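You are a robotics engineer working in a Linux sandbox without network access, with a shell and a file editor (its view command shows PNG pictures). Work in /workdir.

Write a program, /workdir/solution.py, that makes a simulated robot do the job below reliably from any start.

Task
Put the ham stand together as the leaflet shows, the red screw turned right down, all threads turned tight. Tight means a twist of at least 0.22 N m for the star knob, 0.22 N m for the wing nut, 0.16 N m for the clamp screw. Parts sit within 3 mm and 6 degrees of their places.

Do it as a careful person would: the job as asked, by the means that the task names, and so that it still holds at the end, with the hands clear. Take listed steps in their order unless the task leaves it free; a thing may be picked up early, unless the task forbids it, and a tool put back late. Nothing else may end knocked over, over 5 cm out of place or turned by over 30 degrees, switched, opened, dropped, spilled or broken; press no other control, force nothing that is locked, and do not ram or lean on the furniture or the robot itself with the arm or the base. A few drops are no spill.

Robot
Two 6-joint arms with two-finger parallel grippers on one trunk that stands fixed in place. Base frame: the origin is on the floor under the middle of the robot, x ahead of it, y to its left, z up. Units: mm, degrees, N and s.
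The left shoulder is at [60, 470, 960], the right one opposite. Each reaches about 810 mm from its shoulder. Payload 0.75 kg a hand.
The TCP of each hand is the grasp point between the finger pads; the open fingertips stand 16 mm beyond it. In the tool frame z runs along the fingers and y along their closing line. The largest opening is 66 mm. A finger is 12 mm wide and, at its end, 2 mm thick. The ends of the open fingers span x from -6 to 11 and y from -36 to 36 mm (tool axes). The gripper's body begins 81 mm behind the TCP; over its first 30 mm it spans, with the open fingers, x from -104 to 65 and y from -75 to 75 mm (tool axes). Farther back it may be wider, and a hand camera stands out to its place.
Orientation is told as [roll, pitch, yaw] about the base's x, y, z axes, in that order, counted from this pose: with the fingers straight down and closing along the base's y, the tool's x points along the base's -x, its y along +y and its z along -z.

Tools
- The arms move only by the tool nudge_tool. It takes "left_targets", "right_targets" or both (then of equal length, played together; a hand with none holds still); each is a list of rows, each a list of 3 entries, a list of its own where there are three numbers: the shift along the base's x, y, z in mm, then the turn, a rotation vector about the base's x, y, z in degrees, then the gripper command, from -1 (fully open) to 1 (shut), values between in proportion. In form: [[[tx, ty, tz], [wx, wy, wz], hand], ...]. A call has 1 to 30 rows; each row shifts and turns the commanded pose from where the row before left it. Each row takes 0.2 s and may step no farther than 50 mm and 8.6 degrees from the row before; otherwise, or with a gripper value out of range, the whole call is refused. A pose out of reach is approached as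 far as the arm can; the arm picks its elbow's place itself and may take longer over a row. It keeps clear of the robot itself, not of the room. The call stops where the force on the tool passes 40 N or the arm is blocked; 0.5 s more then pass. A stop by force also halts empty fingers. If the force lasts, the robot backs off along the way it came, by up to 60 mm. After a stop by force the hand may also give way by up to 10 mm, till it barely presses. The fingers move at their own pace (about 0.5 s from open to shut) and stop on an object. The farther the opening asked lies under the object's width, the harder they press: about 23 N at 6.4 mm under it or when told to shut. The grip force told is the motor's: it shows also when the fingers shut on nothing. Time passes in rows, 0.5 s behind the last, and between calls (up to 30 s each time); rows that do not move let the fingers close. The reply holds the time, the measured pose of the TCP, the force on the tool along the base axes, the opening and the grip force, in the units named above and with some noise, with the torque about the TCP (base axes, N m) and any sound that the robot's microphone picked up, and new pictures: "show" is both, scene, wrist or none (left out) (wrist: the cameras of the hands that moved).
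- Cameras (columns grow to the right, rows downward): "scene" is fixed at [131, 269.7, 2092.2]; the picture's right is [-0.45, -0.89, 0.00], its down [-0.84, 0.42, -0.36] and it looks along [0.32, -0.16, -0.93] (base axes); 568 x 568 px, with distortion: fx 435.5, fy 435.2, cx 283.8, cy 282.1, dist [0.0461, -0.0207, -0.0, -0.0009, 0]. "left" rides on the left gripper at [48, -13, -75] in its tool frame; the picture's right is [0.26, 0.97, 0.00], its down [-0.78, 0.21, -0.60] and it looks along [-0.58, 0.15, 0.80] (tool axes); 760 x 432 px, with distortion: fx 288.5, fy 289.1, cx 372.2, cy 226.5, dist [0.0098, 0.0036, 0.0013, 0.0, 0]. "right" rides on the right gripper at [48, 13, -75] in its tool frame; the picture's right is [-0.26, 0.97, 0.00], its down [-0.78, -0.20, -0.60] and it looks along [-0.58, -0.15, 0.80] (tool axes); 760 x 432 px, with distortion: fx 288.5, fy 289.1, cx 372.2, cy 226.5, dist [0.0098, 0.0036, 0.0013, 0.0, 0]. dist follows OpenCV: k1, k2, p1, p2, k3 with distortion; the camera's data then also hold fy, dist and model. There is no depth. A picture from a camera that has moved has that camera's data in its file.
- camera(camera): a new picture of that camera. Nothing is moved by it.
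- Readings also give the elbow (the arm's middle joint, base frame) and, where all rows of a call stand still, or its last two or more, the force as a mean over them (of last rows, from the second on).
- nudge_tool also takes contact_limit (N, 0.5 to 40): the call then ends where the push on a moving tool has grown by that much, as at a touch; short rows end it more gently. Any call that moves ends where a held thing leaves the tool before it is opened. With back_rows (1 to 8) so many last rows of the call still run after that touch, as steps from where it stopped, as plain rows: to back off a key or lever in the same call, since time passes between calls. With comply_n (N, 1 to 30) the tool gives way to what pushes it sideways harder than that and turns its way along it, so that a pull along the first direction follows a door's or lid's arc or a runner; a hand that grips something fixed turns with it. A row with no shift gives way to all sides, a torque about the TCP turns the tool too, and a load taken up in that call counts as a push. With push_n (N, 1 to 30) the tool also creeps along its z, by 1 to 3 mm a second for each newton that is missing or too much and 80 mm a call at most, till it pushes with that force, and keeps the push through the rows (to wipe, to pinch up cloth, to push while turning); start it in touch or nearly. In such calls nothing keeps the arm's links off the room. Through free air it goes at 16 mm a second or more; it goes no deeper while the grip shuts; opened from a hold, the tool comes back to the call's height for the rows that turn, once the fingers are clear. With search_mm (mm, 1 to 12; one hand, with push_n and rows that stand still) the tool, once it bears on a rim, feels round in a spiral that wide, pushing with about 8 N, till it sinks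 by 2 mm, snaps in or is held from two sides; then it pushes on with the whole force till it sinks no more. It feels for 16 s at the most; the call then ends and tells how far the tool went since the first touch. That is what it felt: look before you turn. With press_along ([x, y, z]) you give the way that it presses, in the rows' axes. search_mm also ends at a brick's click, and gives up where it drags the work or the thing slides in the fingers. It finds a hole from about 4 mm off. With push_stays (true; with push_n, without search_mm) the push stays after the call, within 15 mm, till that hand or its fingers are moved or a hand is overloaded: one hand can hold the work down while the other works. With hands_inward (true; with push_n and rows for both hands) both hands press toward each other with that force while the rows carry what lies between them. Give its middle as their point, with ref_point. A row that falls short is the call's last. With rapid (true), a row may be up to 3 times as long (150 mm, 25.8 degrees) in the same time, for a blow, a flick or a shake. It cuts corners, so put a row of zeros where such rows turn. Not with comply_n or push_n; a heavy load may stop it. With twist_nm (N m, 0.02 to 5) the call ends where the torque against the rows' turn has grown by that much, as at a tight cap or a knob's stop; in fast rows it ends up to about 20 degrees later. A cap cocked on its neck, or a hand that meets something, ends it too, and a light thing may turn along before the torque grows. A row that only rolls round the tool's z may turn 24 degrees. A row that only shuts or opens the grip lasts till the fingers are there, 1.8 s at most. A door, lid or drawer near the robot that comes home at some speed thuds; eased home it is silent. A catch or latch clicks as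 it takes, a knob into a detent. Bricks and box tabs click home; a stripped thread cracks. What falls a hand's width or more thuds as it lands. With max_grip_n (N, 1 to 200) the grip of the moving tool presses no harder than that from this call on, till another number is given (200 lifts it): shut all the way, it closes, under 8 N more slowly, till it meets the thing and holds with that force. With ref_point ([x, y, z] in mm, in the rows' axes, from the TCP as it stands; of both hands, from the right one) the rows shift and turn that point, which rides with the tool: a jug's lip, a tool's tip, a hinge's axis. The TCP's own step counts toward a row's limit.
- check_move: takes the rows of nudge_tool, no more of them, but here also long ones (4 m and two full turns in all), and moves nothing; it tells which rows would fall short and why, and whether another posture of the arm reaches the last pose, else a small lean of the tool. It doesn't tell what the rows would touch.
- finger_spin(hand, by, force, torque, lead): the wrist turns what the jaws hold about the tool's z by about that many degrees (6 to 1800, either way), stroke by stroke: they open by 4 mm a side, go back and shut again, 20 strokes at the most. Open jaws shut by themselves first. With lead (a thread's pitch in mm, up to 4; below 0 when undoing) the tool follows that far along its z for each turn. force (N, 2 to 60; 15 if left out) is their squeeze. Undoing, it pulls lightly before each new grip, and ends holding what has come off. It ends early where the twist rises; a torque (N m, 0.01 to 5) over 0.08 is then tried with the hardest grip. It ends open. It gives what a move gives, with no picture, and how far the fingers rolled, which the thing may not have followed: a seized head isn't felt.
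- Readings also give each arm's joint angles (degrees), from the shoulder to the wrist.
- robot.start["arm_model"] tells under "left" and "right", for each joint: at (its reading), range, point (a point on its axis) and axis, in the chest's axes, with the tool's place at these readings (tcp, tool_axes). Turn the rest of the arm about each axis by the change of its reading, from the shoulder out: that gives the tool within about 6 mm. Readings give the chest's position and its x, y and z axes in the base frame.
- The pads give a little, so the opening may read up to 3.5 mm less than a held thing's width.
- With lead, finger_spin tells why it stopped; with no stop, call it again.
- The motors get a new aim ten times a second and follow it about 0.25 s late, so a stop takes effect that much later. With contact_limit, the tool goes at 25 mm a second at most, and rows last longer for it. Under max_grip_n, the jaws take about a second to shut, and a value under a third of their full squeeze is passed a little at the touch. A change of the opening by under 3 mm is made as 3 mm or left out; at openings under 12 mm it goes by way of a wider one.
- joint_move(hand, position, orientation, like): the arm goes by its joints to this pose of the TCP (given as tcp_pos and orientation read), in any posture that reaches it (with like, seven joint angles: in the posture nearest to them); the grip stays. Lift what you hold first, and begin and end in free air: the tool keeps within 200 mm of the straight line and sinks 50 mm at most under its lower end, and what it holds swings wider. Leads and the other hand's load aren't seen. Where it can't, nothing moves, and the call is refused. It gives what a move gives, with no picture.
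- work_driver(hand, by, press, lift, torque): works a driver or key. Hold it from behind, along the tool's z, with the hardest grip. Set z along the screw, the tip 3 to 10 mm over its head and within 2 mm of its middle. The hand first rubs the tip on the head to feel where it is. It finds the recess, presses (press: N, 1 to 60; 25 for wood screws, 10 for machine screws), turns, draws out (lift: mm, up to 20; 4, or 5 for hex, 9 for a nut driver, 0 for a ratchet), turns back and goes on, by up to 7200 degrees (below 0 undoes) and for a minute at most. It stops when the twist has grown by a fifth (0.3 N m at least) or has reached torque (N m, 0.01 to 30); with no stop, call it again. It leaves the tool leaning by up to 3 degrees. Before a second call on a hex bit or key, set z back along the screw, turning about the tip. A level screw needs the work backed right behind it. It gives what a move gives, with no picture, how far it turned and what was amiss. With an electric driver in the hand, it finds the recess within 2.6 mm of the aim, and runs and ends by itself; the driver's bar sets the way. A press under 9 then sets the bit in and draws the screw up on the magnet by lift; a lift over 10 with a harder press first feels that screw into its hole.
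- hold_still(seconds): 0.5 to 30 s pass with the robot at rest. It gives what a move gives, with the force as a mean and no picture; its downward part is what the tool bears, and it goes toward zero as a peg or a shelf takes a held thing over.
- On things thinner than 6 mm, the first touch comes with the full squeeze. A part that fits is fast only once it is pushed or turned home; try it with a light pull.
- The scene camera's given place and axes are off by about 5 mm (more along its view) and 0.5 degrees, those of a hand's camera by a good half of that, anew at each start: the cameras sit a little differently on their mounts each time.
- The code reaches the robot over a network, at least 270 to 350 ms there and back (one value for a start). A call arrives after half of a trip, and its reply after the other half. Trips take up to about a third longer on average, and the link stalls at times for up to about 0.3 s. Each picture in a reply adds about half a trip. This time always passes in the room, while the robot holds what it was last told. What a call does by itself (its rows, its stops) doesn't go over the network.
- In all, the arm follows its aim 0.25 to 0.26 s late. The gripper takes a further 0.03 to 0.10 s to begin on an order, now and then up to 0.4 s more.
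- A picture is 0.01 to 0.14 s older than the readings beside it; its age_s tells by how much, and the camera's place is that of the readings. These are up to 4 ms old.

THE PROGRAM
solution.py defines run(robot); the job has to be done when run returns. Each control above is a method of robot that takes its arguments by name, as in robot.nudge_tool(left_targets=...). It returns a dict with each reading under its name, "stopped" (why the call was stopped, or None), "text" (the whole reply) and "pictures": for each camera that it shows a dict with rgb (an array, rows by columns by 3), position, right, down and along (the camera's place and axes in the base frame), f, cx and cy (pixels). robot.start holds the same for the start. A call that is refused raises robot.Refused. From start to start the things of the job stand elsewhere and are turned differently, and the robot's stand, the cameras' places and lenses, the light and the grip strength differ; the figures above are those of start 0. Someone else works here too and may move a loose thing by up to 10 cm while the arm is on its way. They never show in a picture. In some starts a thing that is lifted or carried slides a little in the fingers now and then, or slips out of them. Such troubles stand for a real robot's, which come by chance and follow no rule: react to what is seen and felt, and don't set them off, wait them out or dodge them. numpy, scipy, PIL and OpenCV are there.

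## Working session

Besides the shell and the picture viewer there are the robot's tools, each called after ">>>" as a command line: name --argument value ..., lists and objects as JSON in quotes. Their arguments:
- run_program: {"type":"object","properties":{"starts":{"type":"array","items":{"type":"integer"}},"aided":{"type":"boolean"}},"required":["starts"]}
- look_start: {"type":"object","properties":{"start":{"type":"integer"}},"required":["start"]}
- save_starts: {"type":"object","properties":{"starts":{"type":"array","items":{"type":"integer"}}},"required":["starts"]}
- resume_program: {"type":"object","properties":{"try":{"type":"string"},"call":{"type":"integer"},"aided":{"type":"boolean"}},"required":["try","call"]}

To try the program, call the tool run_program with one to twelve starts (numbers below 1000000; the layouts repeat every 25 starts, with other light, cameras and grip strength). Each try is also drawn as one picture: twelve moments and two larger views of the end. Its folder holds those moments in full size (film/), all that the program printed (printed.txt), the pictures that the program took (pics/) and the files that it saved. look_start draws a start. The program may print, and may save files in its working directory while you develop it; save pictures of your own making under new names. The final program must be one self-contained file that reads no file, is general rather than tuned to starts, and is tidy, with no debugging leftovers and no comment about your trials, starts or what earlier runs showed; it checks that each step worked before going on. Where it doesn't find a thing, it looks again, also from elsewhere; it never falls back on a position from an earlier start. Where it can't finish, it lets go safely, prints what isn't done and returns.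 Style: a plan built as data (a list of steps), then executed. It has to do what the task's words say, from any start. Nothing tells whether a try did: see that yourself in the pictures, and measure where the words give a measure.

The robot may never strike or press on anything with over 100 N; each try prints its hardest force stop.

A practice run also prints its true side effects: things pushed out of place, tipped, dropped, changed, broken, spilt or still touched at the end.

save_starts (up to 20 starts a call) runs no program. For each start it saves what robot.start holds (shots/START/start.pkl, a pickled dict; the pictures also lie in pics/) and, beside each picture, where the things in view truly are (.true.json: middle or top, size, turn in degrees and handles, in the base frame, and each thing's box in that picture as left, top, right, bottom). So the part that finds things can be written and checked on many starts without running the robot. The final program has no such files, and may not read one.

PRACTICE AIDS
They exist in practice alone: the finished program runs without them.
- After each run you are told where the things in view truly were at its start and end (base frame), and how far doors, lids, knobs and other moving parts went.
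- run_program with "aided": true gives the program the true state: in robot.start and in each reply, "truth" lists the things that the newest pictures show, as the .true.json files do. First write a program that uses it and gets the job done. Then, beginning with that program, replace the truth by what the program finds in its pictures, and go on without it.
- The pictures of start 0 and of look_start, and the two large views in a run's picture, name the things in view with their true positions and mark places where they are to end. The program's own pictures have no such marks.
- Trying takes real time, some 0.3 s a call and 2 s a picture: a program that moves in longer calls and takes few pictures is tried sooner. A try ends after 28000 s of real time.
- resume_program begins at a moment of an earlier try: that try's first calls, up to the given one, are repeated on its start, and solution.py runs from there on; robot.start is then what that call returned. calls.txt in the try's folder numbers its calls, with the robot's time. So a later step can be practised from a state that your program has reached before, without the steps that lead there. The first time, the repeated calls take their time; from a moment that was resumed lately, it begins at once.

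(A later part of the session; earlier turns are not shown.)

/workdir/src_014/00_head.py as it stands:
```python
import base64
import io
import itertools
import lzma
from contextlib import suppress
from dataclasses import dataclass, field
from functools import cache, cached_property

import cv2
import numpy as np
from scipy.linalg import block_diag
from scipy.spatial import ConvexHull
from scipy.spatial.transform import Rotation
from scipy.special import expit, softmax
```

```bash
cd /workdir && cat src/00_head.py src/10_geometry.py src/20_shapes.py src/30_arm.py
```

```text
import base64
import io
import itertools
import lzma
from contextlib import contextmanager, suppress
from dataclasses import dataclass, field
from functools import cache, cached_property

import cv2
import numpy as np
from scipy.linalg import block_diag
from scipy.spatial import ConvexHull
from scipy.spatial.transform import Rotation
from scipy.special import expit, softmax

# ---------------------------------------------------------------------------------------------
# Geometry. Poses are 4 x 4 matrices; lengths are mm. The world frame lies on the counter under
# the middle of the stand's board, x across the board away from the robot, y along it, z up.
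# ---------------------------------------------------------------------------------------------
EX, EY, EZ = np.eye(3)
norm = np.linalg.norm


def unit(v):
    return v / np.maximum(norm(v, axis=-1, keepdims=True), 1e-12)


def turn(vector):
    """The rotation matrix of a rotation vector in degrees."""
    return cv2.Rodrigues(np.radians(np.asarray(vector, float)))[0]


def turn_vector(rotation):
    return np.degrees(Rotation.from_matrix(rotation[..., :3, :3]).as_rotvec())


def pose(position=(0, 0, 0), rotation=np.eye(3)):
    matrix = np.eye(4)
    matrix[:3, :3], matrix[:3, 3] = rotation, position
    return matrix


def spun(axis, degrees):
    return pose(rotation=turn(np.asarray(axis, float) * degrees))


def inverse(matrix):
    return pose(-matrix[:3, :3].T @ matrix[:3, 3], matrix[:3, :3].T)


def apply(matrix, points):
    return np.asarray(points, float) @ matrix[:3, :3].T + matrix[:3, 3]


def shifted(matrix, offset):
    moved = matrix.copy()
    moved[..., :3, 3] += offset
    return moved


def backed(tool, distance):
    """A tool drawn back along its fingers."""
    return shifted(tool, -distance * tool[..., :3, 2])


def about(point, vector):
    """The motion that turns the world about a point by a rotation vector."""
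    rotation = turn(vector)
    return pose(point - rotation @ point, rotation)


def blend(first, second, share):
    rotation = turn(share * turn_vector(second[:3, :3] @ first[:3, :3].T)) @ first[:3, :3]
    return pose(first[:3, 3] + share * (second[:3, 3] - first[:3, 3]), rotation)


def angle(a, b):
    return np.degrees(np.arccos(np.clip(np.sum(unit(a) * unit(b), axis=-1), -1, 1)))


def swing(a, b):
    """The shortest rotation vector that takes direction a to direction b."""
    axis = np.cross(a, b)
    if norm(axis) < 1e-9:
        axis = np.cross(a, EX if abs(a[0]) < 0.9 else EY)
    return unit(axis) * angle(a, b)


def heading(direction):
    return np.degrees(np.arctan2(direction[1], direction[0]))


def wrap(degrees, period=360):
    return (degrees + period / 2) % period - period / 2


def box(xs, ys, zs):
    return np.array(list(itertools.product(xs, ys, zs)), float)


def lathe(profile, at=(0, 0), sides=28):
    """A convex body of revolution from (radius, height) pairs."""
    a = np.arange(sides) * 2 * np.pi / sides
    grow = 2 / (1 + np.cos(np.pi / sides))
    return np.concatenate([np.c_[at[0] + grow * r * np.cos(a), at[1] + grow * r * np.sin(a), np.full(sides, z)]
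                           for r, z in profile])


def plate(outline, half):
    """A convex outline in the x-z plane, extruded to both sides along y."""
    return np.array([(x, y, z) for x, z in outline for y in (-half, half)], float)


def prism(outline, low, high):
    return np.array([(x, y, z) for x, y in outline for z in (low, high)], float)


def rounded(half_x, half_y, radius):
    a = np.radians(np.arange(0, 91, 22.5))
    return [(sx * (half_x - radius + radius * np.cos(t)), sy * (half_y - radius + radius * np.sin(t)))
            for sx in (-1, 1) for sy in (-1, 1) for t in a]


def copies(piece, count):
    return [apply(spun(EZ, 360 * k / count), piece) for k in range(count)]


def star(tip, valley, low, high):
    """A six-lobed grip."""
    edge = [(0, tip), (6, tip - 0.12 * (tip - valley)), (14, tip - 0.5 * (tip - valley)), (30, valley)]
    lobe = [(r * np.cos(np.radians(a)), s * r * np.sin(np.radians(a))) for a, r in edge for s in (-1, 1)]
    return copies(prism(lobe + [(0, 0)], low, high), 6)


def bore(x, radius, z, up, y=0.0):
    """The mouth of a round hole: its rim and the way it faces."""
    return lathe([(radius, z)], (x, y)), up * EZ


def through(xs, radius, height):
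    return [bore(x, radius, z, up) for x in xs for z, up in ((0, -1), (height, 1))]


def planes_of(piece):
    planes = ConvexHull(piece).equations
    return planes[np.unique(planes.round(5), axis=0, return_index=True)[1]]


def edges_of(piece, spacing):
    """Short stretches of a convex piece's edges: the middle, the stretch and the two faces' planes of each."""
    hull, rows = ConvexHull(piece), []
    for face, k in itertools.product(range(len(hull.simplices)), range(3)):
        other = hull.neighbors[face, k]
        if other > face and hull.equations[face, :3] @ hull.equations[other, :3] < 0.99999:
            rows += [np.r_[row, hull.equations[face], hull.equations[other]]
                     for row in stretches(*piece[np.delete(hull.simplices[face], k)], spacing)]
    return np.array(rows)


def stretches(start, stop, spacing):
    count = int(norm(stop - start) / spacing) + 1
    return [np.r_[start + (stop - start) * (k + 0.5) / count, (stop - start) / count] for k in range(count)]


def skin(pieces, spacing):
    """Points that cover the surfaces of convex pieces, their corners among them."""
    points = [np.vstack(pieces)]
    for piece in pieces:
        for a, b, c in piece[ConvexHull(piece).simplices]:
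            steps = int(2 * max(norm(b - a), norm(c - a), norm(c - b)) / spacing) + 1
            u, v = np.mgrid[:steps + 1, :steps + 1].reshape(2, -1) / steps
            points.append((a + np.outer(u, b - a) + np.outer(v, c - a))[u + v < 1.0001])
    points = np.vstack(points)
    return points[np.unique(np.floor(points / spacing), axis=0, return_index=True)[1]]


def carry(poses, points):
    """Points as each of many poses places them."""
    return np.swapaxes(poses[..., :3, :3] @ points.T + poses[..., :3, 3:], -1, -2)


def cross_matrix(vectors):
    return -np.cross(vectors[..., None, :], np.eye(3))


# ---------------------------------------------------------------------------------------------
# The kit. A part's frame has its origin in the middle of its underside and z up as it is built in.
# ---------------------------------------------------------------------------------------------
@dataclass
class Shape:
    """A union of convex pieces."""
    pieces: list
    mouths: list = field(default_factory=list)
    symmetry: int = 1       # turns about z that leave it the same; 0 for a round thing
    flips: bool = False     # whether it is the same upside down
    hollow: tuple = (0, 0)  # half the size of a cavity that is open at the top

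    def __post_init__(self):
        self.corners = np.vstack(self.pieces)
        self.planes = [planes_of(piece) for piece in self.pieces]
        self.low, self.high = self.corners.min(0), self.corners.max(0)
        self.middle = (self.low + self.high) / 2
        self.radius = norm(self.corners - self.middle, axis=1).max()

    @cached_property
    def bulk(self):
        """The middle of its volume."""
        return np.average([piece.mean(0) for piece in self.pieces], axis=0,
                          weights=[ConvexHull(piece).volume for piece in self.pieces])

    @cached_property
    def skin(self):
        points = skin(self.pieces, 4.0)
        return points[(abs(points[:, :2]) >= self.hollow).any(1) | (points[:, 2] < 2)]

    @cached_property
    def edges(self):
        return np.vstack([edges_of(piece, 1.5 + self.radius / 40) for piece in self.pieces])

    @cached_property
    def rims(self):
        """Short stretches of the mouths' rims: the middle, the stretch, the way out of the hole and the way it faces."""
        rows = [np.r_[row, unit(row[:3] - rim.mean(0)), facing] for rim, facing in self.mouths
                for a, b in zip(rim, np.roll(rim, -1, 0)) for row in stretches(a, b, 2.5)]
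        return np.reshape(rows, (-1, 12))

    def hit(self, origin, rays):
        """How far along each ray from one point the shape is met."""
        nearest = np.full(len(rays), np.inf)
        for planes in self.planes:
            slope = rays @ planes[:, :3].T
            reach = -(planes[:, :3] @ origin + planes[:, 3]) / np.where(abs(slope) < 1e-9, 1e-9, slope)
            enter, leave = np.where(slope < -1e-9, reach, 0).max(1), np.where(slope >= -1e-9, reach, np.inf).min(1)
            nearest = np.where(enter < leave, np.minimum(nearest, enter), nearest)
        return nearest

    def distance(self, points):
        """How far points lie outside the shape (below zero: inside), at least."""
        return np.min([(points @ p[:, :3].T + p[:, 3]).max(-1) for p in self.planes], axis=0)


def square_mouth(half_x, half_y, z, y=0.0):
    return np.array([(1, 1, 0), (-1, 1, 0), (-1, -1, 0), (1, -1, 0)]) * (half_x, half_y, 0) + (0.0, y, z), EZ


WING = [(6, 1), (11.4, 1.7), (18.3, 8.5), (20, 15), (18, 19), (13, 19.6), (7.2, 10)]
PARTS = {
    'ring': Shape([lathe([(19, 0), (19, 10)])], through([0], 4.6, 10), 0, True),
    'column': Shape([lathe([(15, 0), (15, 12), (12, 14.5)]),
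                     lathe([(12, 14.5), (13.6, 22), (15, 30), (14.4, 40), (12.9, 52), (12.5, 65)]),
                     lathe([(12.5, 65), (15, 68), (15, 80)])], through([0], 4.6, 80), 0),
    'sleeve': Shape([lathe([(9, 0), (9, 30)])], through([0], 4.6, 30), 0, True),
    'yoke': Shape(copies(plate([(64, 0), (64, 28), (32, 28), (9, 11), (9, 0)], 13), 2)
                  + [box((-9, 9), (-13, 13), (0, 11))], through([-48, 48], 4.8, 28), 2),
    'bar': Shape([box((-64, 64), (-13, 13), (0, 12))],
                 through([-48, 48], 4.8, 12) + through([0], 4.3, 12), 2, True),
    'knob': Shape([lathe([(9, 0), (9, 16.3)])] + star(17, 13.2, 16.3, 27), [bore(0, 4.3, 0, -1)], 6),
    'screw': Shape([lathe([(3.1, 0), (3.9, 0.8), (3.9, 24.5)]), lathe([(8, 24.5), (8, 32.8)])]
                   + star(15, 11.2, 32.8, 43.1), [], 6),
    'foot': Shape([box((-60, 60), (-22, 22), (0, 8)), box((-12, 12), (-12, 12), (8, 28))],
                  through([-44, 44], 4.8, 8) + [square_mouth(6.5, 6.5, 28)], 2),
    'nut': Shape([lathe([(8, 0), (8, 10)])] + copies(plate(WING, 1.4), 2), through([0], 4.2, 10), 2),
    'cradle': Shape([box((-6, 6), (-6, 6), (0, 30))]
                    + copies(plate([(0, 29), (8, 29), (50, 51.5), (48.3, 55.5), (0, 33)], 19), 2), [], 2),
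    'dish': Shape([np.vstack([prism(rounded(55, 28, 7), 4, 18), prism(rounded(52, 25, 6), 0, 0)])], [], 2, hollow=(52.5, 25.5)),
    'pin': Shape([lathe([(5, 0), (6, 1), (6, 59), (5, 60)])], [], 0, True),
}

# The ways a part may be found lying, as the direction in its frame that points up.
UP, DOWN, SIDE = (0, 0, 1), (0, 0, -1), (0, 1, 0)
LIES = {'ring': [UP, SIDE], 'column': [UP, DOWN, SIDE], 'sleeve': [UP, SIDE], 'yoke': [UP, DOWN, SIDE],
        'bar': [UP, SIDE], 'knob': [UP, DOWN, SIDE], 'screw': [UP, DOWN, SIDE, (1, 1, 0)], 'foot': [UP, DOWN, SIDE, (1, 0, -4)],
        'nut': [UP, DOWN, SIDE, (1, 1.7, 0), (-1, 1.7, 0)], 'cradle': [UP, DOWN, SIDE, (-1.1, 0, 1)],
        'dish': [UP], 'pin': [UP, SIDE]}


def attitudes(kind, ups, step):
    """The distinct rotations, so many degrees apart, in which one of these directions of a part points up."""
    found, symmetry = [], PARTS[kind].symmetry
    for up in unit(np.array(ups, float)):
        period = 360 if abs(up[2]) < 1 else 360 / symmetry if symmetry else step
        found += [turn(yaw * EZ) @ turn(swing(up, EZ)) for yaw in np.arange(0, period, step)]
    return found


MAT_TOP, DECK = 8.0, 33.0
ROD_Y, ROD_X, ROD_TOP = 155.0, 48.0, 205.5
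STUD_Y, STUD_X, STUD_TOP = -145.0, 44.0, 53.0
PIN_Y, PIN_X = -62.0, 55.0
RECESS_Y = 34.8
BOARD = Shape([box((-75, 75), (-200, 200), (MAT_TOP, DECK))],
              [bore(x, 6.6, DECK, 1, PIN_Y) for x in (-PIN_X, PIN_X)] + [square_mouth(29, 56, DECK, RECESS_Y)])
RODS, STUDS = ([lathe([(4, DECK), (4, top - 0.8), (3.2, top)], (side * x, y), 20) for side in (-1, 1)]
               for x, y, top in ((ROD_X, ROD_Y, ROD_TOP), (STUD_X, STUD_Y, STUD_TOP)))
POSTS = Shape(RODS + STUDS)
LEAFLET = Shape([plate([(-96.5, 0), (-95.5, 0), (53, 260), (52, 260)], 210)])     # its printed face
LEAFLET_STAND = plate([(-98, 0), (98, 0), (52, 266)], 212)

# One finger of a shut gripper, and the rest of the hand, in the tool's frame.
FINGER = [np.vstack([box((-2, 8.5), (0, 2), (16,)), box((-24, 21), (5, 27), (-45,))]),
          np.vstack([plate([(15 + 14 * np.cos(a), -53 + 14 * np.sin(a)) for a in np.radians(range(-30, 111, 20))], 10)
                     + (0, 15.5, 0), box((-35, 17), (6, 25), (-74,)), box((-30,), (5, 27), (-45,))])]
HAND_BODY = [box((-30, 22), (-75, 75), (-108, -76)), box((22, 65), (-24, 24), (-108, -73)),
             box((-125, -57), (-21, 21), (-145, -90)), box((-57, 12), (-21, 21), (-140, -108)),
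             lathe([(36, -137), (36, -215)], sides=12)]


def fingers(opening):
    return [(piece + (0, opening / 2, 0)) * (1, side, 1) for side in (-1, 1) for piece in FINGER]


# ---------------------------------------------------------------------------------------------
# The arms. Joint angles are degrees, poses here are told from the shoulder.
# ---------------------------------------------------------------------------------------------
ELBOW_OUT, UPPER_ARM, FOREARM, HAND = 60.0, 300.0, 300.0, 199.8
SHOULDERS = {'left': np.array([60.0, 470.0, 960.0]), 'right': np.array([60.0, -470.0, 960.0])}
JOINT_LOW = np.array([-170, -95, 24, -165, 12, -168.0])
JOINT_HIGH = np.array([170, 67, 160, 165, 123, 168.0])
FINGERS_DOWN = np.diag([-1.0, 1.0, -1.0])
WIDEST = 66.0
COUNTER = 900.0
LEVEL = np.diag([1, 1, 0.12])       # weights under which the height hardly counts
COMPLIANCE = np.array([0.62, 0.2, 0.22, 1.0, 0.35, 3.0])    # by how many degrees a N m makes each joint give way


class Trouble(Exception):
    """Something did not come out as it should."""


class Stopped(Trouble):
    """The robot ended a move early."""

    @property
    def is_slip(self):
        return 'left the tool' in str(self)


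class NoWay(Trouble):
    """Something stands between the arm and its goal."""


class Lost(Trouble):
    """A part is not where it was thought to be."""


class GiveUp(Exception):
    """Further tries are of no use."""


def hinge(axis, degrees):
    """Rotation matrices about the base's y (axis 1) or z (axis 2) for an array of angles."""
    c, s = np.cos(np.radians(degrees)), np.sin(np.radians(degrees))
    i, j = (axis + 1) % 3, (axis + 2) % 3
    matrix = np.zeros(np.shape(degrees) + (3, 3))
    matrix[..., axis, axis], matrix[..., i, i], matrix[..., j, j] = 1, c, c
    matrix[..., i, j], matrix[..., j, i] = -s, s
    return matrix


def links(joints):
    """The elbow's and the wrist's place and the tool's rotation."""
    q = np.moveaxis(np.asarray(joints, float), -1, 0)
    upper = hinge(2, q[0]) @ hinge(1, q[1])
    fore = upper @ hinge(1, q[2])
    elbow = upper @ np.array([ELBOW_OUT, 0, UPPER_ARM])
    return elbow, elbow + FOREARM * fore[..., 2], fore @ hinge(2, q[3]) @ hinge(1, q[4]) @ hinge(2, q[5])


def forward(joints):
    _, wrist, rotation = links(joints)
    tool = np.zeros(wrist.shape[:-1] + (4, 4))
    tool[..., :3, :3], tool[..., :3, 3], tool[..., 3, 3] = rotation, wrist + HAND * rotation[..., 2], 1
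    return tool


def backward(tool):
    """The joint angles for tool poses, elbow up; out of reach, the elbow's angle is below its range."""
    wrist = tool[..., :3, 3] - HAND * tool[..., :3, 2]
    upper, lead = np.hypot(ELBOW_OUT, UPPER_ARM), np.arctan2(ELBOW_OUT, UPPER_ARM)
    bend = np.arccos(np.clip((np.sum(wrist ** 2, -1) - upper ** 2 - FOREARM ** 2) / (2 * upper * FOREARM), -1, 1))
    waist = np.degrees(np.arctan2(wrist[..., 1], wrist[..., 0]))
    shoulder = np.degrees(np.arctan2(np.hypot(wrist[..., 0], wrist[..., 1]), wrist[..., 2]) - lead
                          - np.arctan2(FOREARM * np.sin(bend), upper + FOREARM * np.cos(bend)))
    elbow = np.degrees(bend + lead)
    w = np.swapaxes(hinge(2, waist) @ hinge(1, shoulder + elbow), -1, -2) @ tool[..., :3, :3]
    hand = np.degrees([np.arctan2(w[..., 1, 2], w[..., 0, 2]), np.arccos(np.clip(w[..., 2, 2], -1, 1)),
                       np.arctan2(w[..., 2, 1], -w[..., 2, 0])])
    return np.stack([waist, shoulder, elbow, *hand], -1)


def leeway(joints):
    """How many degrees the joint that is nearest to the end of its working range has left."""
    return np.minimum(joints - JOINT_LOW, JOINT_HIGH - joints).min(-1)


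def strain(joints):
    """How bad postures are: near the end of a joint's range, and stretched out, where the arm is least steady."""
    spare = np.stack([leeway(joints) / 4, (joints[..., 2] - JOINT_LOW[2]) / 12])
    return np.where(spare[0] > 0, 2.5 * np.exp(-abs(spare)).sum(0), np.inf)


def aim(bearing, tilt, roll=0.0):
    """The tool's rotation with the fingers leaning out of the vertical toward a bearing."""
    return hinge(2, bearing) @ hinge(1, -np.asarray(tilt)) @ FINGERS_DOWN @ hinge(2, -np.asarray(roll))


def droop(joints):
    """How far the soft joints give way to the arm's weight, and the friction that holds each back."""
    elbow, wrist, rotation = links(joints)
    q = np.moveaxis(np.asarray(joints, float), -1, 0)
    hand, fore = wrist + HAND / 2 * rotation[..., 2], (elbow + wrist) / 2
    upper = 0.4 * elbow + 0.7 * fore + 0.9 * hand
    lower = 0.7 * fore + 0.9 * hand - 1.6 * elbow
    outward = hinge(2, q[0])[..., 0]
    shoulder, bend, none = np.sum(upper * outward, -1) / 102, np.sum(lower * outward, -1) / 102, 0 * q[0]
    pitch_axis = (hinge(2, q[0]) @ hinge(1, q[1] + q[2]) @ hinge(2, q[3]))[..., 1]
    load = np.cross(hand - wrist, -EZ) * 0.9 / 102
    sag = [none, 0.16 * shoulder, 0.17 * bend, 0.8 * np.sum(load * unit(wrist - elbow), -1),
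           0.3 * np.sum(load * pitch_axis, -1), none]
    friction = [none + 0.28, 0.15 + 0.06 * abs(shoulder), none + 0.45, none + 0.13, none + 0.11, none + 0.22]
    return np.stack(sag, -1), np.stack(friction, -1)


class Arm:
    """One arm: its readings, its calibration and the rows that move it."""

    def __init__(self, robot, side):
        self.robot, self.side = robot, side
        self.read(robot.start)
        self.base = pose(SHOULDERS[side])       # the shoulder in the world
        self.offsets = np.zeros(6)              # true joint angles less their readings
        self.given_mount = inverse(forward(self.joints)) @ self.camera_pose(robot.start['pictures'][side])
        self.mount = self.given_mount           # the camera in the tool's frame
        self.way = np.zeros(6)                  # the way that each joint has last moved
        self.aimed = self.joints - 0.75 * droop(self.joints)[0]
        self.width = self.opening
        self.hand = 1 if side == 'left' else -1
        self.parked = backward(pose([190, 0, 200], aim(0, 0))) + 60 * self.hand * np.eye(6)[0]

    def read(self, reply):
        side = self.side
        rotation = Rotation.from_euler('xyz', reply[side + '_orientation'], degrees=True).as_matrix()
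        self.joints = backward(pose(reply[side + '_tcp_pos'] - SHOULDERS[side], rotation @ FINGERS_DOWN))
        self.opening = reply[side + '_opening']
        self.force, self.torque = np.array(reply[side + '_ft_force']), np.array(reply[side + '_wrist_torque'])

    def camera_pose(self, picture):
        return shifted(picture_pose(picture), -SHOULDERS[self.side])

    def place(self, joints):
        """Where the tool truly is at these readings."""
        return self.base @ forward(joints + self.offsets)

    def solve(self, tool):
        return backward(inverse(self.base) @ tool) - self.offsets

    @property
    def tool(self):
        return self.place(self.joints)

    def send(self, aims, wait=False, **options):
        """Commands joint angles as rows, after waiting for the fingers if told so."""
        last, grip = forward(self.aimed), float(np.clip(1 - 2 * self.width / WIDEST, -1, 1))
        rows = [[[0, 0, 0], [0, 0, 0], grip]] * wait
        for joints in aims:
            goal = forward(joints)
            shift, spin = goal[:3, 3] - last[:3, 3], turn_vector(goal[:3, :3] @ last[:3, :3].T)
            count = int(max(norm(shift) / 49, norm(spin) / 8.5)) + 1
            rows += [[(shift / count).tolist(), (spin / count).tolist(), grip]] * count
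            last, self.aimed = goal, joints
        for first in range(0, len(rows), 30):
            reply = self.robot.nudge_tool(**{self.side + '_targets': rows[first:first + 30]}, **options)
            self.read(reply)
            if reply['stopped']:
                self.way[:] = 0
                self.anchor()
                raise Stopped(reply['stopped'])

    def anchor(self):
        """In free air: takes the readings as the result of what was last commanded."""
        sag, friction = droop(self.joints)
        self.aimed = self.joints - sag + friction * self.way

    def follow(self, path, free=True, **options):
        """Goes along joint angles, leading each joint by its sag and its friction."""
        path, reached, ways = np.asarray(path), self.joints.copy(), []
        for joints in path:
            moves = abs(joints - reached) > 0.08
            self.way[moves], reached[moves] = np.sign(joints - reached)[moves], joints[moves]
            ways.append(self.way.copy())
        sag, friction = droop(path)
        self.send(path - sag + friction * ways, **options)
        if free:
            self.anchor()

    def travel(self, stops):
        """Goes by the joints through some postures, easing off at the end."""
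        path = [self.joints]
        for stop in stops:
            start = path[-1]
            count = int(max(norm((forward(stop) - forward(start))[:3, 3]) / 40, norm(stop - start) / 11)) + 1
            path += [start + (stop - start) * k / count for k in range(1, count + 1)]
        ending = [path[-2] + (path[-1] - path[-2]) * share for share in (0.6, 0.9, 1.0)]
        self.follow(path[1:-1] + ending)

    def slide(self, goal, pace=12.0, **options):
        """Moves the tool straight to a pose, so many mm a row."""
        start = self.tool
        spin = norm(turn_vector(goal[:3, :3] @ start[:3, :3].T))
        count = int(max(norm(goal[:3, 3] - start[:3, 3]) / pace, spin / 6)) + 1
        shares = np.r_[np.arange(1, count), count - 0.3, count] / count
        self.follow(self.solve(np.array([blend(start, goal, share) for share in shares])), **options)

    def fix(self, joints, points, goals, weights, first=3):
        """Joint angles, changed from the wrist or the elbow on, that bring some points of the tool nearest to their goals."""
        movable = np.eye(6)[first:]
        placed = carry(self.place(joints + np.r_[np.zeros((1, 6)), 0.1 * movable]), points) @ weights
        slope = (placed[1:] - placed[0]).reshape(len(movable), -1) / 0.1
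        step = np.linalg.solve(slope @ slope.T + 0.1 * np.eye(len(movable)), slope @ (goals @ weights - placed[0]).ravel())
        return joints + step @ movable

    def nudged(self, joints, points, offset):
        """Joint angles in which the wrist has taken some points of the tool aside."""
        return self.fix(joints, points, apply(self.place(joints), points) + offset, LEVEL)

    def pushing(self, joints, point, force):
        """The joint angles to aim at for a point of the tool to push with a force from where these put it."""
        moves = carry(self.place(joints + 0.1 * np.eye(6)), point[None])[:, 0] - apply(self.place(joints), point)
        return joints + COMPLIANCE * (moves @ force) / np.radians(0.1) / 1000

    def trim(self, goal, points, weights, tolerance):
        """Makes up for what friction has left undone, with the finest joints that can; tells what is left."""
        goals = apply(goal, points)

        def miss(joints):
            return norm((apply(self.place(joints), points) - goals) @ weights, axis=1).max()

        for coarse in (True, True, True, True, False, False, False):
            wrist, elbow = (self.fix(self.joints, points, goals, weights, first) for first in (3, 2))
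            fine = [joints for joints in (wrist, elbow) if miss(joints) < tolerance and abs(joints - self.joints).max() < 3]
            if miss(self.joints) > tolerance and (coarse or miss(self.joints) > miss(wrist) + tolerance / 2):
                self.follow([(*fine, self.solve(goal))[0] if coarse else wrist])
        return miss(self.joints)

    def relax(self):
        """Takes the push off what the hand touches."""
        self.way[:] = 0
        self.follow([self.joints], free=False)

    def grip(self, width):
        self.width = width
        self.send([], wait=True)

    def look(self, held_width=0.0):
        """A view from the hand; a held thing spreads the fingers a little more than they read."""
        picture = self.robot.camera(camera=self.side)['pictures'][self.side]
        joints = backward(self.camera_pose(picture) @ inverse(self.given_mount))
        return View(picture, self, joints, np.clip(held_width - 0.5, self.opening, self.opening + 4))
```

```bash
cd /workdir && cat src/35_room.py src/60_routes.py src/90_plan.py src/95_run.py && cat dev_run.py
```

```text
# ---------------------------------------------------------------------------------------------
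# What stands in the way.
# ---------------------------------------------------------------------------------------------
MAT = box((-110, 110), (-550, 550), (0, MAT_TOP))
WORKPLACE = [box((-134, 460), (-880, 880), (-30, 0)), MAT]
FITTINGS = ([lathe([(4.5, 0), (4.5, 19)], (70, y)) for y in (270, 340, 410, 470)]
            + [box((-22, 25), (y - 5, y + 5), (0, 16)) for y in (495, 445, -285, -335)]
            + [box((53, 87), (-414, -251), (0, 33)), box((54, 86), (-501, -469), (0, 25))]
            + [box((-86, -75), (y - 15, y + 15), (0, 25)) for y in (-115, 115)]
            + [box((-15, 15), (y - 5.5, y + 5.5), (0, 25)) for y in (-205.5, 205.5)])
CLUTTER = [box((395, 460), (-880, 880), (0, 330)), box((320, 400), (90, 880), (0, 330)),
           box((-130, 110), (600, 880), (0, 4)), box((-80, 60), (615, 880), (0, 35)), box((170, 330), (715, 880), (0, 35)),
           box((158, 330), (454, 690), (0, 16)), box((198, 330), (480, 660), (0, 55)), box((186, 330), (260, 434), (0, 16)),
           box((155, 262), (133, 206), (0, 33)), box((160, 400), (-880, -685), (0, 25)), lathe([(72, 0), (72, 73)], (27, -690)),
           prism([(222, -530), (240, -680), (400, -680), (400, -505)], 0, 200)]
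FURNITURE = Shape([MAT] + FITTINGS[4:10])
FINGER_SKIN = np.vstack([skin([np.vstack([FINGER[0][:4], (FINGER[0][:4] + FINGER[0][4:]) / 2])], 3.0),
                         skin(FINGER, 7.0)])
BODY_SKIN = skin(HAND_BODY, 11.0)
BODY_MARGIN = 5.0


def finger_skin(opening):
    return np.vstack([(FINGER_SKIN + (0, opening / 2, 0)) * (1, side, 1) for side in (-1, 1)])


class Relief:
    """Solids as seen from above: the height of what stands on each square millimetre."""
    CORNER, SIZE = np.array([-260, -880]), np.array([720, 1760])
    REACHES = (0, 1, 2, 4, 7, 12, 20)
    LINK_RADIUS = 42

    def __init__(self, solids, ground=None):
        top = np.full(self.SIZE, -400, np.float32) if ground is None else ground.top.copy()
        for solid in solids:
            self.stamp(top, solid)
        self.top, self.spread = top, None

    def stamp(self, top, solid):
        low = np.clip(np.floor(solid.min(0)[:2]) - self.CORNER, 0, self.SIZE).astype(int)
        high = np.clip(np.ceil(solid.max(0)[:2]) + 1 - self.CORNER, 0, self.SIZE).astype(int)
        x, y = np.ogrid[low[0]:high[0], low[1]:high[1]]
        roof, floor = np.inf, -np.inf
        for a, b, c, d in planes_of(solid):
            height = -(a * (x + self.CORNER[0]) + b * (y + self.CORNER[1]) + d - 0.3) / (c if abs(c) > 1e-6 else 1e-6)
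            roof, floor = (np.minimum(roof, height), floor) if c > -1e-6 else (roof, np.maximum(floor, height))
        patch = top[low[0]:high[0], low[1]:high[1]]
        np.maximum(patch, np.where(roof >= floor, roof - 0.3, -400), out=patch)

    def levels(self):
        """The relief, widened by each of the reaches and by the radius of the arm's links."""
        if self.spread is None:
            level, self.spread = np.round(self.top * 10).astype(np.int16), []
            for reach in range(self.REACHES[-1] + 1):
                if reach in self.REACHES:
                    self.spread.append(level.ravel())
                level = cv2.dilate(level, cv2.getStructuringElement((cv2.MORPH_CROSS, cv2.MORPH_RECT)[reach % 2], (3, 3)))
            side = 2 * (self.LINK_RADIUS - self.REACHES[-1]) - 9
            self.spread.append(cv2.dilate(level, np.ones((side, side), np.uint8)).ravel())
        return self.spread

    def cells(self, points):
        x = np.clip((points[..., 0] + (0.5 - self.CORNER[0])).astype(np.int32), 0, self.SIZE[0] - 1)
        y = np.clip((points[..., 1] + (0.5 - self.CORNER[1])).astype(np.int32), 0, self.SIZE[1] - 1)
        return x * self.SIZE[1] + y

    def height(self, points, reach=0):
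        return self.levels()[self.REACHES.index(reach)][self.cells(np.asarray(points))] / 10

    def clearance(self, poses, points):
        """The room, up to 20 mm, that is left round some points in each of many poses (below zero: they touch)."""
        levels, rooms = self.levels(), []
        for some in np.array_split(np.float32(poses), len(poses) // 100 + 1):
            placed = carry(some, np.float32(points))
            cells, z = self.cells(placed), 10 * placed[..., 2]
            room = np.full(z.shape, float(self.REACHES[-1]), np.float32)
            near = z < levels[-2][cells] + 10 * self.REACHES[-1]
            cells, z = cells[near], z[near]
            gaps = [reach ** 2 + (np.maximum(z - level[cells], 0) / 10) ** 2 for reach, level in zip(self.REACHES, levels[1:-1])]
            room[near] = np.minimum(np.sqrt(np.min(gaps, axis=0)), (z - levels[0][cells]) / 10)
            rooms.append(room.min(-1))
        return np.concatenate(rooms)

    def room_for(self, arm, joints, points=None):
        """The clearance of an arm in each of some postures, with these points (tool frame) beside its body."""
        tools = arm.place(joints)
        elbow, wrist, _ = links(joints + arm.offsets)
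        line = apply(arm.base, elbow[:, None] + (wrist - elbow)[:, None] * np.linspace(0, 1, 12)[:, None])
        room = np.minimum((line[..., 2] - self.levels()[-1][self.cells(line)] / 10).min(-1) - self.LINK_RADIUS,
                          self.clearance(tools, BODY_SKIN) - BODY_MARGIN)
        return room if points is None else np.minimum(room, self.clearance(tools, points))


@cache
def ground():
    return Relief(WORKPLACE + BOARD.pieces)


@cache
def furnishings():
    return Relief(FITTINGS + CLUTTER)


class Room:
    """The ground, which the fingertips may come close to, and the things on it, which they should not."""

    def __init__(self, solids, shunned=()):
        self.things, self.shunned = Relief(solids, furnishings()), shunned      # tool poses that have brought no luck
        self.whole = Relief([], ground())
        np.maximum(self.whole.top, self.things.top, out=self.whole.top)

    def risk(self, arm, tools, opening):
        """How bad each of these tool poses is: infinite if out of reach or in touch with something."""
        joints, points = arm.solve(tools), finger_skin(opening)
        risk = strain(joints)
        for other in self.shunned:
            risk += 4 * np.exp(-np.sum(((tools - other) / (0.45, 0.45, 0.45, 15)) ** 2, axis=(1, 2)))
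        for measure, least, weight, fade in ((lambda some: ground().clearance(tools[some], points), 0.8, 3, 1.5),
                                             (lambda some: self.whole.room_for(arm, joints[some]), 0, 5, 3),
                                             (lambda some: self.things.clearance(tools[some], points), 0.8, 10, 2.5)):
            some = np.isfinite(risk)
            if some.any():
                room = measure(some)
                risk[some] += np.where(room > least, weight * np.exp(-abs(room) / fade), np.inf)
        return risk

    def risk_along(self, arm, stages, opening):
        """The worst risk that each of some tools meets in going through stages."""
        risk = np.zeros(len(stages[0]))
        for tools in stages:
            risk[leeway(arm.solve(tools)) <= 0] = np.inf
        for tools in stages:
            some = np.isfinite(risk)
            risk[some] = np.maximum(risk[some], self.risk(arm, tools[some], opening))
        return risk


# ---------------------------------------------------------------------------------------------
# Ways through the room, and places to look from.
# ---------------------------------------------------------------------------------------------
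def between(start, stop):
    count = int(max(norm((forward(stop) - forward(start))[:3, 3]) / 8, norm(stop - start) / 3)) + 2
    return np.linspace(start, stop, count)


def route(arm, relief, goal, points):
    """Postures that lead from the arm's to the goal, with room for the hand and these points (tool frame)."""
    ends = np.array([arm.joints, goal])
    end_room, tools = relief.room_for(arm, ends, points), arm.place(ends)

    def lifted(tool, lift, back=0.0):
        inward = unit((arm.base[:3, 3] - tool[:3, 3]) * (1, 1, 0))
        return np.clip(arm.solve(shifted(tool, lift * EZ + back * inward)), JOINT_LOW, JOINT_HIGH)

    def ways_out(tool):
        upward = [(30, 0), (70, 0), (120, 0), (120, 50), (180, 0), (180, 80), (250, 40), (250, 130)]
        rearward = [(40, 0), (40, 50), (90, 20), (70, 110)]
        return [lifted(tool, *step) for step in upward] + [lifted(backed(tool, back), lift) for back, lift in rearward]

    @cache
    def passable(start, stop, care):
        path = between(stops[start], stops[stop])
        away = norm(arm.place(path)[:, None, :3, 3] - tools[:, :3, 3], axis=-1)
        wanted = np.minimum((np.minimum(end_room - 1.2, 0.6 * care * end_room) + 0.1 * care * away).min(1), 14 * care)
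        return start == stop or np.all(relief.room_for(arm, path, points) >= wanted)

    middle = arm.place(ends.mean(0))
    detours = [lifted(middle, max(height - middle[2, 3], 0), back) for height, back in ((180, 0), (270, 30), (320, 120), (320, 220))]
    exits, entries = ([end, *ways_out(tool)] for end, tool in zip(ends, tools))
    stops, count = np.array(exits + entries + detours), len(exits)
    options = [[0, a, *via, b, count] for a in range(count) for b in range(count, 2 * count)
               for via in [[]] + [[k] for k in range(2 * count, len(stops))]]
    options.sort(key=lambda option: norm(np.diff(stops[option], axis=0) * (2, 2, 2, 1, 1, 1), axis=1).sum())
    for care, option in itertools.product((1.0, 0.6, 0.3), options):
        legs = [(a, b) for a, b in zip(option, option[1:]) if a != b]
        if all(passable(*leg, care) for leg in [legs[0], legs[-1], *legs[1:-1]]):
            return [stops[stop] for _, stop in legs]
    raise NoWay(f'the {arm.side} arm finds no free way')


def lookouts(arm, relief, target, distances, points):
    """Postures in which the hand's camera has a clear sight of a point: joint angles, camera poses and room."""
    bearing, tilt, distance, row = np.array(list(itertools.product(
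        np.arange(-180, 180, 15), (-15, 0, 15, 30, 45, 60), distances, (-0.5, -0.25, 0.0)))).T
    rotation, mount = aim(bearing, tilt), arm.mount
    sight = rotation @ mount[:3, :3] @ unit(np.c_[0 * row, row, 1 + 0 * row])[..., None]
    tools = np.tile(np.eye(4), (len(row), 1, 1))
    tools[:, :3, :3], tools[:, :3, 3] = rotation, target - sight[..., 0] * distance[:, None] - rotation @ mount[:3, 3]
    joints = arm.solve(tools)
    joints = joints[(leeway(joints) > 2) & (sight[:, 2, 0] < -0.25)]
    eyes = (arm.place(joints) @ mount)[:, :3, 3]
    line = eyes[:, None] + (target - eyes)[:, None] * np.linspace(0, 0.8, 30)[:, None]
    joints = joints[(line[..., 2] > relief.height(line)).all(1)]
    room = relief.room_for(arm, joints, points)
    return joints[room > 11], arm.place(joints[room > 11]) @ mount, room[room > 11]


# ---------------------------------------------------------------------------------------------
# The job, in the leaflet's order.
# ---------------------------------------------------------------------------------------------
@dataclass(eq=False)
class Step:
    name: str
    kind: str
    seat: np.ndarray        # the part's pose on the board when it is home
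    entry: float            # the height at which its underside meets the post or hole
    free_fall: float = 0    # from how high over its seat it may be left to slide home
    lead_in: float = 0      # for a thread: how far it goes on before it has to be turned
    twist: float = 0        # for a thread: the twist that makes it tight, N m
    host: str = None        # the part that has its hole, if that is not in the board
    spread: float = 0       # how far to either side of its middle it has to find its way in
    shallow: bool = False   # whether it can seem to be in while an edge still lies on the rim
    part: Part = None       # the part that is taken for it

    @property
    def depth(self):
        return self.entry - self.seat[2, 3]

    def accepts(self, offset):
        """Whether a part with this pose in the seat's frame is home, or on its thread."""
        shape, offset = PARTS[self.kind], nearest_twin(self.kind, offset, np.eye(4))
        *aside, up = apply(offset, shape.middle) - shape.middle
        if self.twist:
            return norm(aside) < 3 and -2.5 < up < self.depth + 0.5 and angle(offset[:3, 2], EZ) < 9
        return norm(aside) < 2.5 and abs(up) < 1.6 and norm(turn_vector(offset)) < (3 if self.shallow else 5)


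def pair(name, kind, x, y, z, entry, **more):
    return [Step(f'{side} {name}', kind, pose((sign * x, y, z)), entry, **more) for side, sign in (('far', 1), ('near', -1))]


PLAN = [
    Step('cradle foot on the studs', 'foot', pose((0, STUD_Y, DECK)), STUD_TOP, spread=STUD_X),
    *pair('wing nut', 'nut', STUD_X, STUD_Y, DECK + 8, STUD_TOP, lead_in=3, twist=0.22),
    Step('cradle in its foot', 'cradle', pose((0, STUD_Y, DECK + 8)), DECK + 28, free_fall=10, host='foot'),
    Step('drip dish in the recess', 'dish', pose((0, RECESS_Y, DECK - 5), turn(90 * EZ)), DECK, spread=40, shallow=True),
    *pair('steady pin', 'pin', PIN_X, PIN_Y, DECK - 17, DECK),
    *pair('foot ring', 'ring', ROD_X, ROD_Y, DECK, ROD_TOP, free_fall=65),
    *pair('column', 'column', ROD_X, ROD_Y, DECK + 10, ROD_TOP, free_fall=50),
    Step('yoke on the columns', 'yoke', pose((0, ROD_Y, DECK + 90)), ROD_TOP, free_fall=35, spread=ROD_X),
    *pair('spacer sleeve', 'sleeve', ROD_X, ROD_Y, DECK + 118, ROD_TOP, free_fall=25),
    Step('clamp bar', 'bar', pose((0, ROD_Y, DECK + 148)), ROD_TOP, free_fall=10, spread=ROD_X),
    *pair('star knob', 'knob', ROD_X, ROD_Y, DECK + 160, ROD_TOP, lead_in=6, twist=0.22),
    Step('red clamp screw', 'screw', pose((0, ROD_Y, DECK + 135.5)), DECK + 160, lead_in=4, twist=0.16, host='bar'),
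]
LOOSE_FITS = [step for step in PLAN if step.kind in ('cradle', 'dish', 'pin')]     # looked at once more at the end


def run(robot):
    job, left = Job(robot), PLAN + LOOSE_FITS
    try:
        job.survey()
        while left:
            job.do(left[0])
            left.pop(0)
    except (Trouble, GiveUp, robot.Refused) as trouble:
        print('Giving up:', trouble)
    with suppress(Trouble, robot.Refused):
        job.stand_down()
    print('Not done: ' + ', '.join(dict.fromkeys(step.name for step in left)) if left else 'The ham stand is put together.')

import glob,traceback,sys,copy,resource
cv2.setNumThreads(1)
START=int(os.getcwd().split('start')[-1].split('_')[0]); SPY=JOB=None; SHOTS=[]; TRUTH={}; CUR=[None]
WB=np.r_[np.array(json.load(open('/workdir/boards.json'))[str(START%25)])+[2,-5],900]
LOG=open('log.txt','w')
def log(*a):
    for f in [LOG]+[sys.stdout]*(a[0] in('FAILED','   !')): print('[%d %.0f]'%(SPY.n,SPY.clock),*[('%.2f'%x if isinstance(x,float) else x) for x in a],flush=True,file=f)
def pv(T): return '(%.1f %.1f %.1f|%.0f %.0f %.0f)'%(*T[:3,3],*turn_vector(T))
def terr(p):
    C=[t for t in SPY.truth if KIND.get(t['name'])==p.kind]
    if not C: return ''
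    t=min(C,key=lambda t:norm(t['centre']-WB-p.centre)); return 'truth%+.1f%+.1f%+.1f tilt %d/%.0f'%(*(t['centre']-WB-p.centre),t['tilt'],angle(p.pose[:3,2],EZ))
class Spy:
    def __init__(s,robot): s._r=robot; s.start=robot.start; s.Refused=robot.Refused; s.log=[]; s.n=0; s.clock=robot.start.get('clock',0); s.truth=[]; s.limit=1e9
    def __getattr__(s,name):
        def f(**k):
            if s.clock>s.limit and name=='camera': s.limit=1e9; raise GiveUp('DEV time cap')
            r=getattr(s._r,name)(**k); s.n+=1; s.clock=r.get('clock',s.clock)
            if name=='camera': s.truth=r.get('truth',[])
            odd={a:r[a] for a in r if 'reach' in a or 'sound' in a or 'hear' in a}
            if r.get('stopped') and 'twist_nm' not in k or odd: log('   !',r.get('stopped'),odd,sys._getframe(3).f_code.co_name,sys._getframe(4).f_code.co_name)
            s.log.append((s.n,name,k,{a:b for a,b in r.items() if a not in('pictures','truth')})); return r
        return f
def spy(cls,name):
    def deco(g):
        f=getattr(cls,name); setattr(cls,name,lambda s,*a,**k:g(f,s,*a,**k))
    return deco
@spy(Arm,'look')
def _(f,a,*w):
    v=LASTVIEW[0]=f(a,*w); fr=sys._getframe(2); tag='<'.join(x.name for x in traceback.extract_stack()[::-1] if x.name not in('_','<lambda>'))[:70]; v.no=len(SHOTS)
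    cv2.imwrite('v%03d.jpg'%v.no,v.rgb[...,::-1],[cv2.IMWRITE_JPEG_QUALITY,96]); h=JOB.held
    SHOTS.append(dict(no=v.no,n=SPY.n,tag=tag,step=CUR[0],side=a.side,joints=v.joints,opening=v.opening,pose=v.pose,mount=a.mount,pic=dict(f=v.focus[0],fy=v.focus[1],cx=v.centre[0],cy=v.centre[1],dist=v.dist),truth=SPY.truth,
        parts=[(p.kind,p.pose,p.seated,id(p)) for p in JOB.parts],held=h and (id(h.part),h.hold,dict(h.pinch.__dict__)),board=JOB.board,scenery=JOB.scenery,fits=[]))
    return v
@spy(Bench,'spot')
def _(f,s,kinds,views):
    for v in views: SHOTS[v.no].update(pose=v.pose,mount=v.arm.mount)
    n=len(s.parts); f(s,kinds,views); SPY.truth=[t for v in views for t in SHOTS[v.no]['truth']]
    bad=[(p.kind,p.centre.round(),terr(p)) for p in s.parts[n:] if min([norm(t['centre']-WB-p.centre) for t in SPY.truth if KIND.get(t['name'])==p.kind]+[99])>4 or len(kinds)==1]
    log('spot',len(views),'views; odd',bad if SPY.truth else [(p.kind,p.centre.round()) for p in s.parts[n:] if len(kinds)==1],'missing',[k for k in KIT if s.missing(k)])
LASTFIT=[None]
_judge=judge
def judge(*a,**k): r=_judge(*a,**k); LASTFIT[0]=r[0]; return r
def lf(): return '%.2f/%.2f'%(LASTFIT[0].share,LASTFIT[0].overlap) if LASTFIT[0] else ''
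@spy(Bench,'locate')
def _(f,s,p,views):
    old=p.pose; ok=False
    try: f(s,p,views); ok=True
    finally:
        if views: SHOTS[views[-1].no]['fits'].append((p.kind,p.pose,ok)); log('  locate v%d'%views[-1].no,ok,'moved %.1f'%displacement(p.kind,old,p.pose),lf(),terr(p))
@spy(Job,'confirm')
def _(f,s,step):
    p=step.part; r=f(s,step); log('  confirm v%d'%(len(SHOTS)-1),r,lf(),pv(inverse(s.seat(step))@LASTFIT[0].pose),terr(p)); return r
@spy(Job,'approach')
def _(f,s,p,*a):
    k=f(s,p,*a); log('  pick',k.arm.side,'at',p.centre.round(),'cost %.1f'%k.cost,'pinch',[i for i,x in enumerate(PINCHES[p.kind]) if x is k.grasp.pinch][0],'tilt %.0f'%angle(k.tool[:3,2],-EZ),'hold',pv(k.grasp.hold)); return k
@spy(Held,'check')
def _(f,h,*a):
    old=h.hold; n=len(SHOTS)
    try: return f(h,*a)
    finally:
        n=len(SHOTS)-1; SHOTS[n]['fits'].append((h.part.kind,h.part.pose,'held')); d=inverse(h.hold)@old
        log('  hold v%d'%n,'open %.1f/%.1f'%(h.arm.opening,h.pinch.width),'shift(tool)',(apply(inverse(h.hold),h.part.shape.middle)-apply(inverse(old),h.part.shape.middle)).round(1),turn_vector(d).round(0),lf(),terr(h.part))
LASTVIEW=[None]
@spy(Job,'fit_seat')
def _(f,s,*a): f(s,*a); log('  board',s.board[:3,3].round(1),'yaw %.2f'%turn_vector(s.board)[2],*([pv(s.host(a[0]).part.pose)] if s.host(a[0]) else []))
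@spy(Held,'touch_down')
def _(f,s,d): log('  put down',pv(d.pose),'fall',d.fall,'cost %.1f'%d.cost); f(s,d)
@spy(Held,'enter')
def _(f,s,step,seat,*a):
    n=SPY.n; r=f(s,step,seat,*a); log('  enter',r,'calls',SPY.n-n,'tilt %.0f'%angle(s.arm.tool[:3,2],-EZ),'off',pv(inverse(shifted(seat,step.depth*EZ))@s.pose),'F',s.arm.force); return r
@spy(Job,'let_go')
def _(f,s,*a,**k): log('  let go at',pv(s.held.pose),'F',s.held.arm.force); return f(s,*a,**k)
@spy(StarGrip,'plan')
def _(f,s): f(s); log('  turning',s.arm.side,'tilt',angle(s.holds[[0,-1],:3,2],-EZ).round(),'span',SWING*(len(s.holds)-1),'h %.1f to %.1f'%(s.height,s.lowest))
@spy(StarGrip,'stroke')
def _(f,s):
    t=s.turned; n=len(SPY.log); r=f(s)
    if r: x=[l[3] for l in SPY.log[n:] if 'twist_nm' in l[2]][-1]; log('  stroke %.0f'%(s.turned-t),'open',x[s.arm.side+'_opening'],'M',x[s.arm.side+'_wrist_torque'],x['stopped'][20:50])
    return r
@spy(WingNut,'plan')
def _(f,s): f(s); log('  turning',s.arm.side,'tilt %.0f'%angle(s.rotation[:,2],-EZ),'bearing %.0f'%heading(s.rotation[:,2]),'h %.1f'%s.height)
def tips(s,n):
    out=[]
    for l in SPY.log[n:]:
        if l[1]=='nudge_tool':
            a=copy.copy(s.arm); a.read(l[3]); p=apply(a.tool,FINGER_END)-s.seat[:3,3]; out.append((heading(p),norm(p[:2]),p[2],a.force))
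    return out
@spy(WingNut,'spin')
def _(f,s):
    n=len(SPY.log)
    try: return f(s)
    finally: T=tips(s,n); log('  spin',' '.join('%.0f'%wrap(a[0]-b[0]) for a,b in zip(T,T[1:])),'r %.1f..%.1f'%(min(t[1] for t in T),max(t[1] for t in T)),'z %.1f..%.1f'%(min(t[2] for t in T),max(t[2] for t in T)),'end %.0f'%T[-1][0])
@spy(WingNut,'press')
def _(f,s):
    n=len(SPY.log)
    try: return f(s)
    finally: log('  press',' | '.join('%.0f r%.1f z%.1f F%.0f,%.0f,%.0f'%(*t[:3],*t[3]) for t in tips(s,n)))
@spy(Held,'lower')
def _(f,s,d):
    n=len(SPY.log); r=f(s,d); log('  lower',r,'fall',d.fall,'z',' '.join('%.0f'%(l[3][s.arm.side+'_tcp_pos'][2]-900) for l in SPY.log[n:] if l[1]=='nudge_tool')); return r
@spy(Thread,'watch')
def _(f,s):
    h,y=s.height,s.yaw; f(s); p=s.part; SHOTS[-1]['fits'].append((p.kind,p.pose,'thread')); log('  thread v%d'%SHOTS[-1]['no'],'z %.1f->%.1f'%(h,s.height),'yaw %.0f->%.0f'%(wrap(y),wrap(s.yaw)),lf(),terr(p))
_print=print
def print(*a,**k):
    if 'file' in k: return _print(*a,**k)
    log('   !',*a)
def save():
    pickle.dump(dict(shots=SHOTS,log=SPY.log,WB=WB),open('rec.pkl','wb'))
def checkpoint(left):
    JOB.arms[0].send([],wait=True); st=dict(JOB.__dict__); st['arms']=[{k:v for k,v in a.__dict__.items() if k!='robot'} for a in JOB.arms]; st['busy']=JOB.busy and JOB.busy.side; st['parts']=[dict(p.__dict__) for p in JOB.parts]; st['steps']=[JOB.parts.index(q.part) if q.part in JOB.parts else None for q in PLAN]; st.pop('held',0); st['looked_after']=[]; st.pop('robot',0)
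    pickle.dump((st,left,SPY.n),open('ck_%.1f.pkl'%SPY.clock,'wb')); save(); log('CHECKPOINT next',left[:1],'cpu %.0f mem %d'%(time.process_time(),resource.getrusage(0).ru_maxrss/1000))
def run(robot):
    global SPY,JOB
    SPY=Spy(robot); JOB=job=Job(SPY) if not SPY.clock else Job.__new__(Job); left=list(STEPS(START))
    try:
        if SPY.clock>0:
            ck=min(glob.glob('/workdir/runs/*_start%d*/ck_*.pkl'%START),key=lambda f:(round(abs(float(f.split('ck_')[1][:-4])-SPY.clock),1),-os.path.getmtime(f))); st,old,SPY.n=pickle.load(open(ck,'rb')); log('resume',ck)
            job.arms=[Arm.__new__(Arm) for _ in 'lr']
            for a,d in zip(job.arms,st.pop('arms')): a.__dict__.update(d); a.robot=SPY
            job.__dict__.update(st); job.busy=next((a for a in job.arms if a.side==st['busy']),None); job.parts=[Part(**d) for d in st['parts']]; [setattr(q,'part',job.parts[i]) for q,i in zip(PLAN,st['steps']) if i is not None]; left=[k for k in left if old and k>=old[0]]
        else: job.survey(); checkpoint(left)
        while left:
            CUR[0]=k=left.pop(0); step=PLAN[int(k)]; log('STEP',k,step.name); SPY.limit=SPY.clock+CAP
            try: job.do(step)
            except Exception as e:
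                log('FAILED',repr(e),'' if isinstance(e,(Trouble,GiveUp)) else traceback.format_exc(),[x.name for x in traceback.extract_tb(e.__traceback__) if x.name not in('_','<lambda>')])
                job.stand_down()
                if not GO_ON: break
            checkpoint(left)
        job.park()
    finally: save()
```

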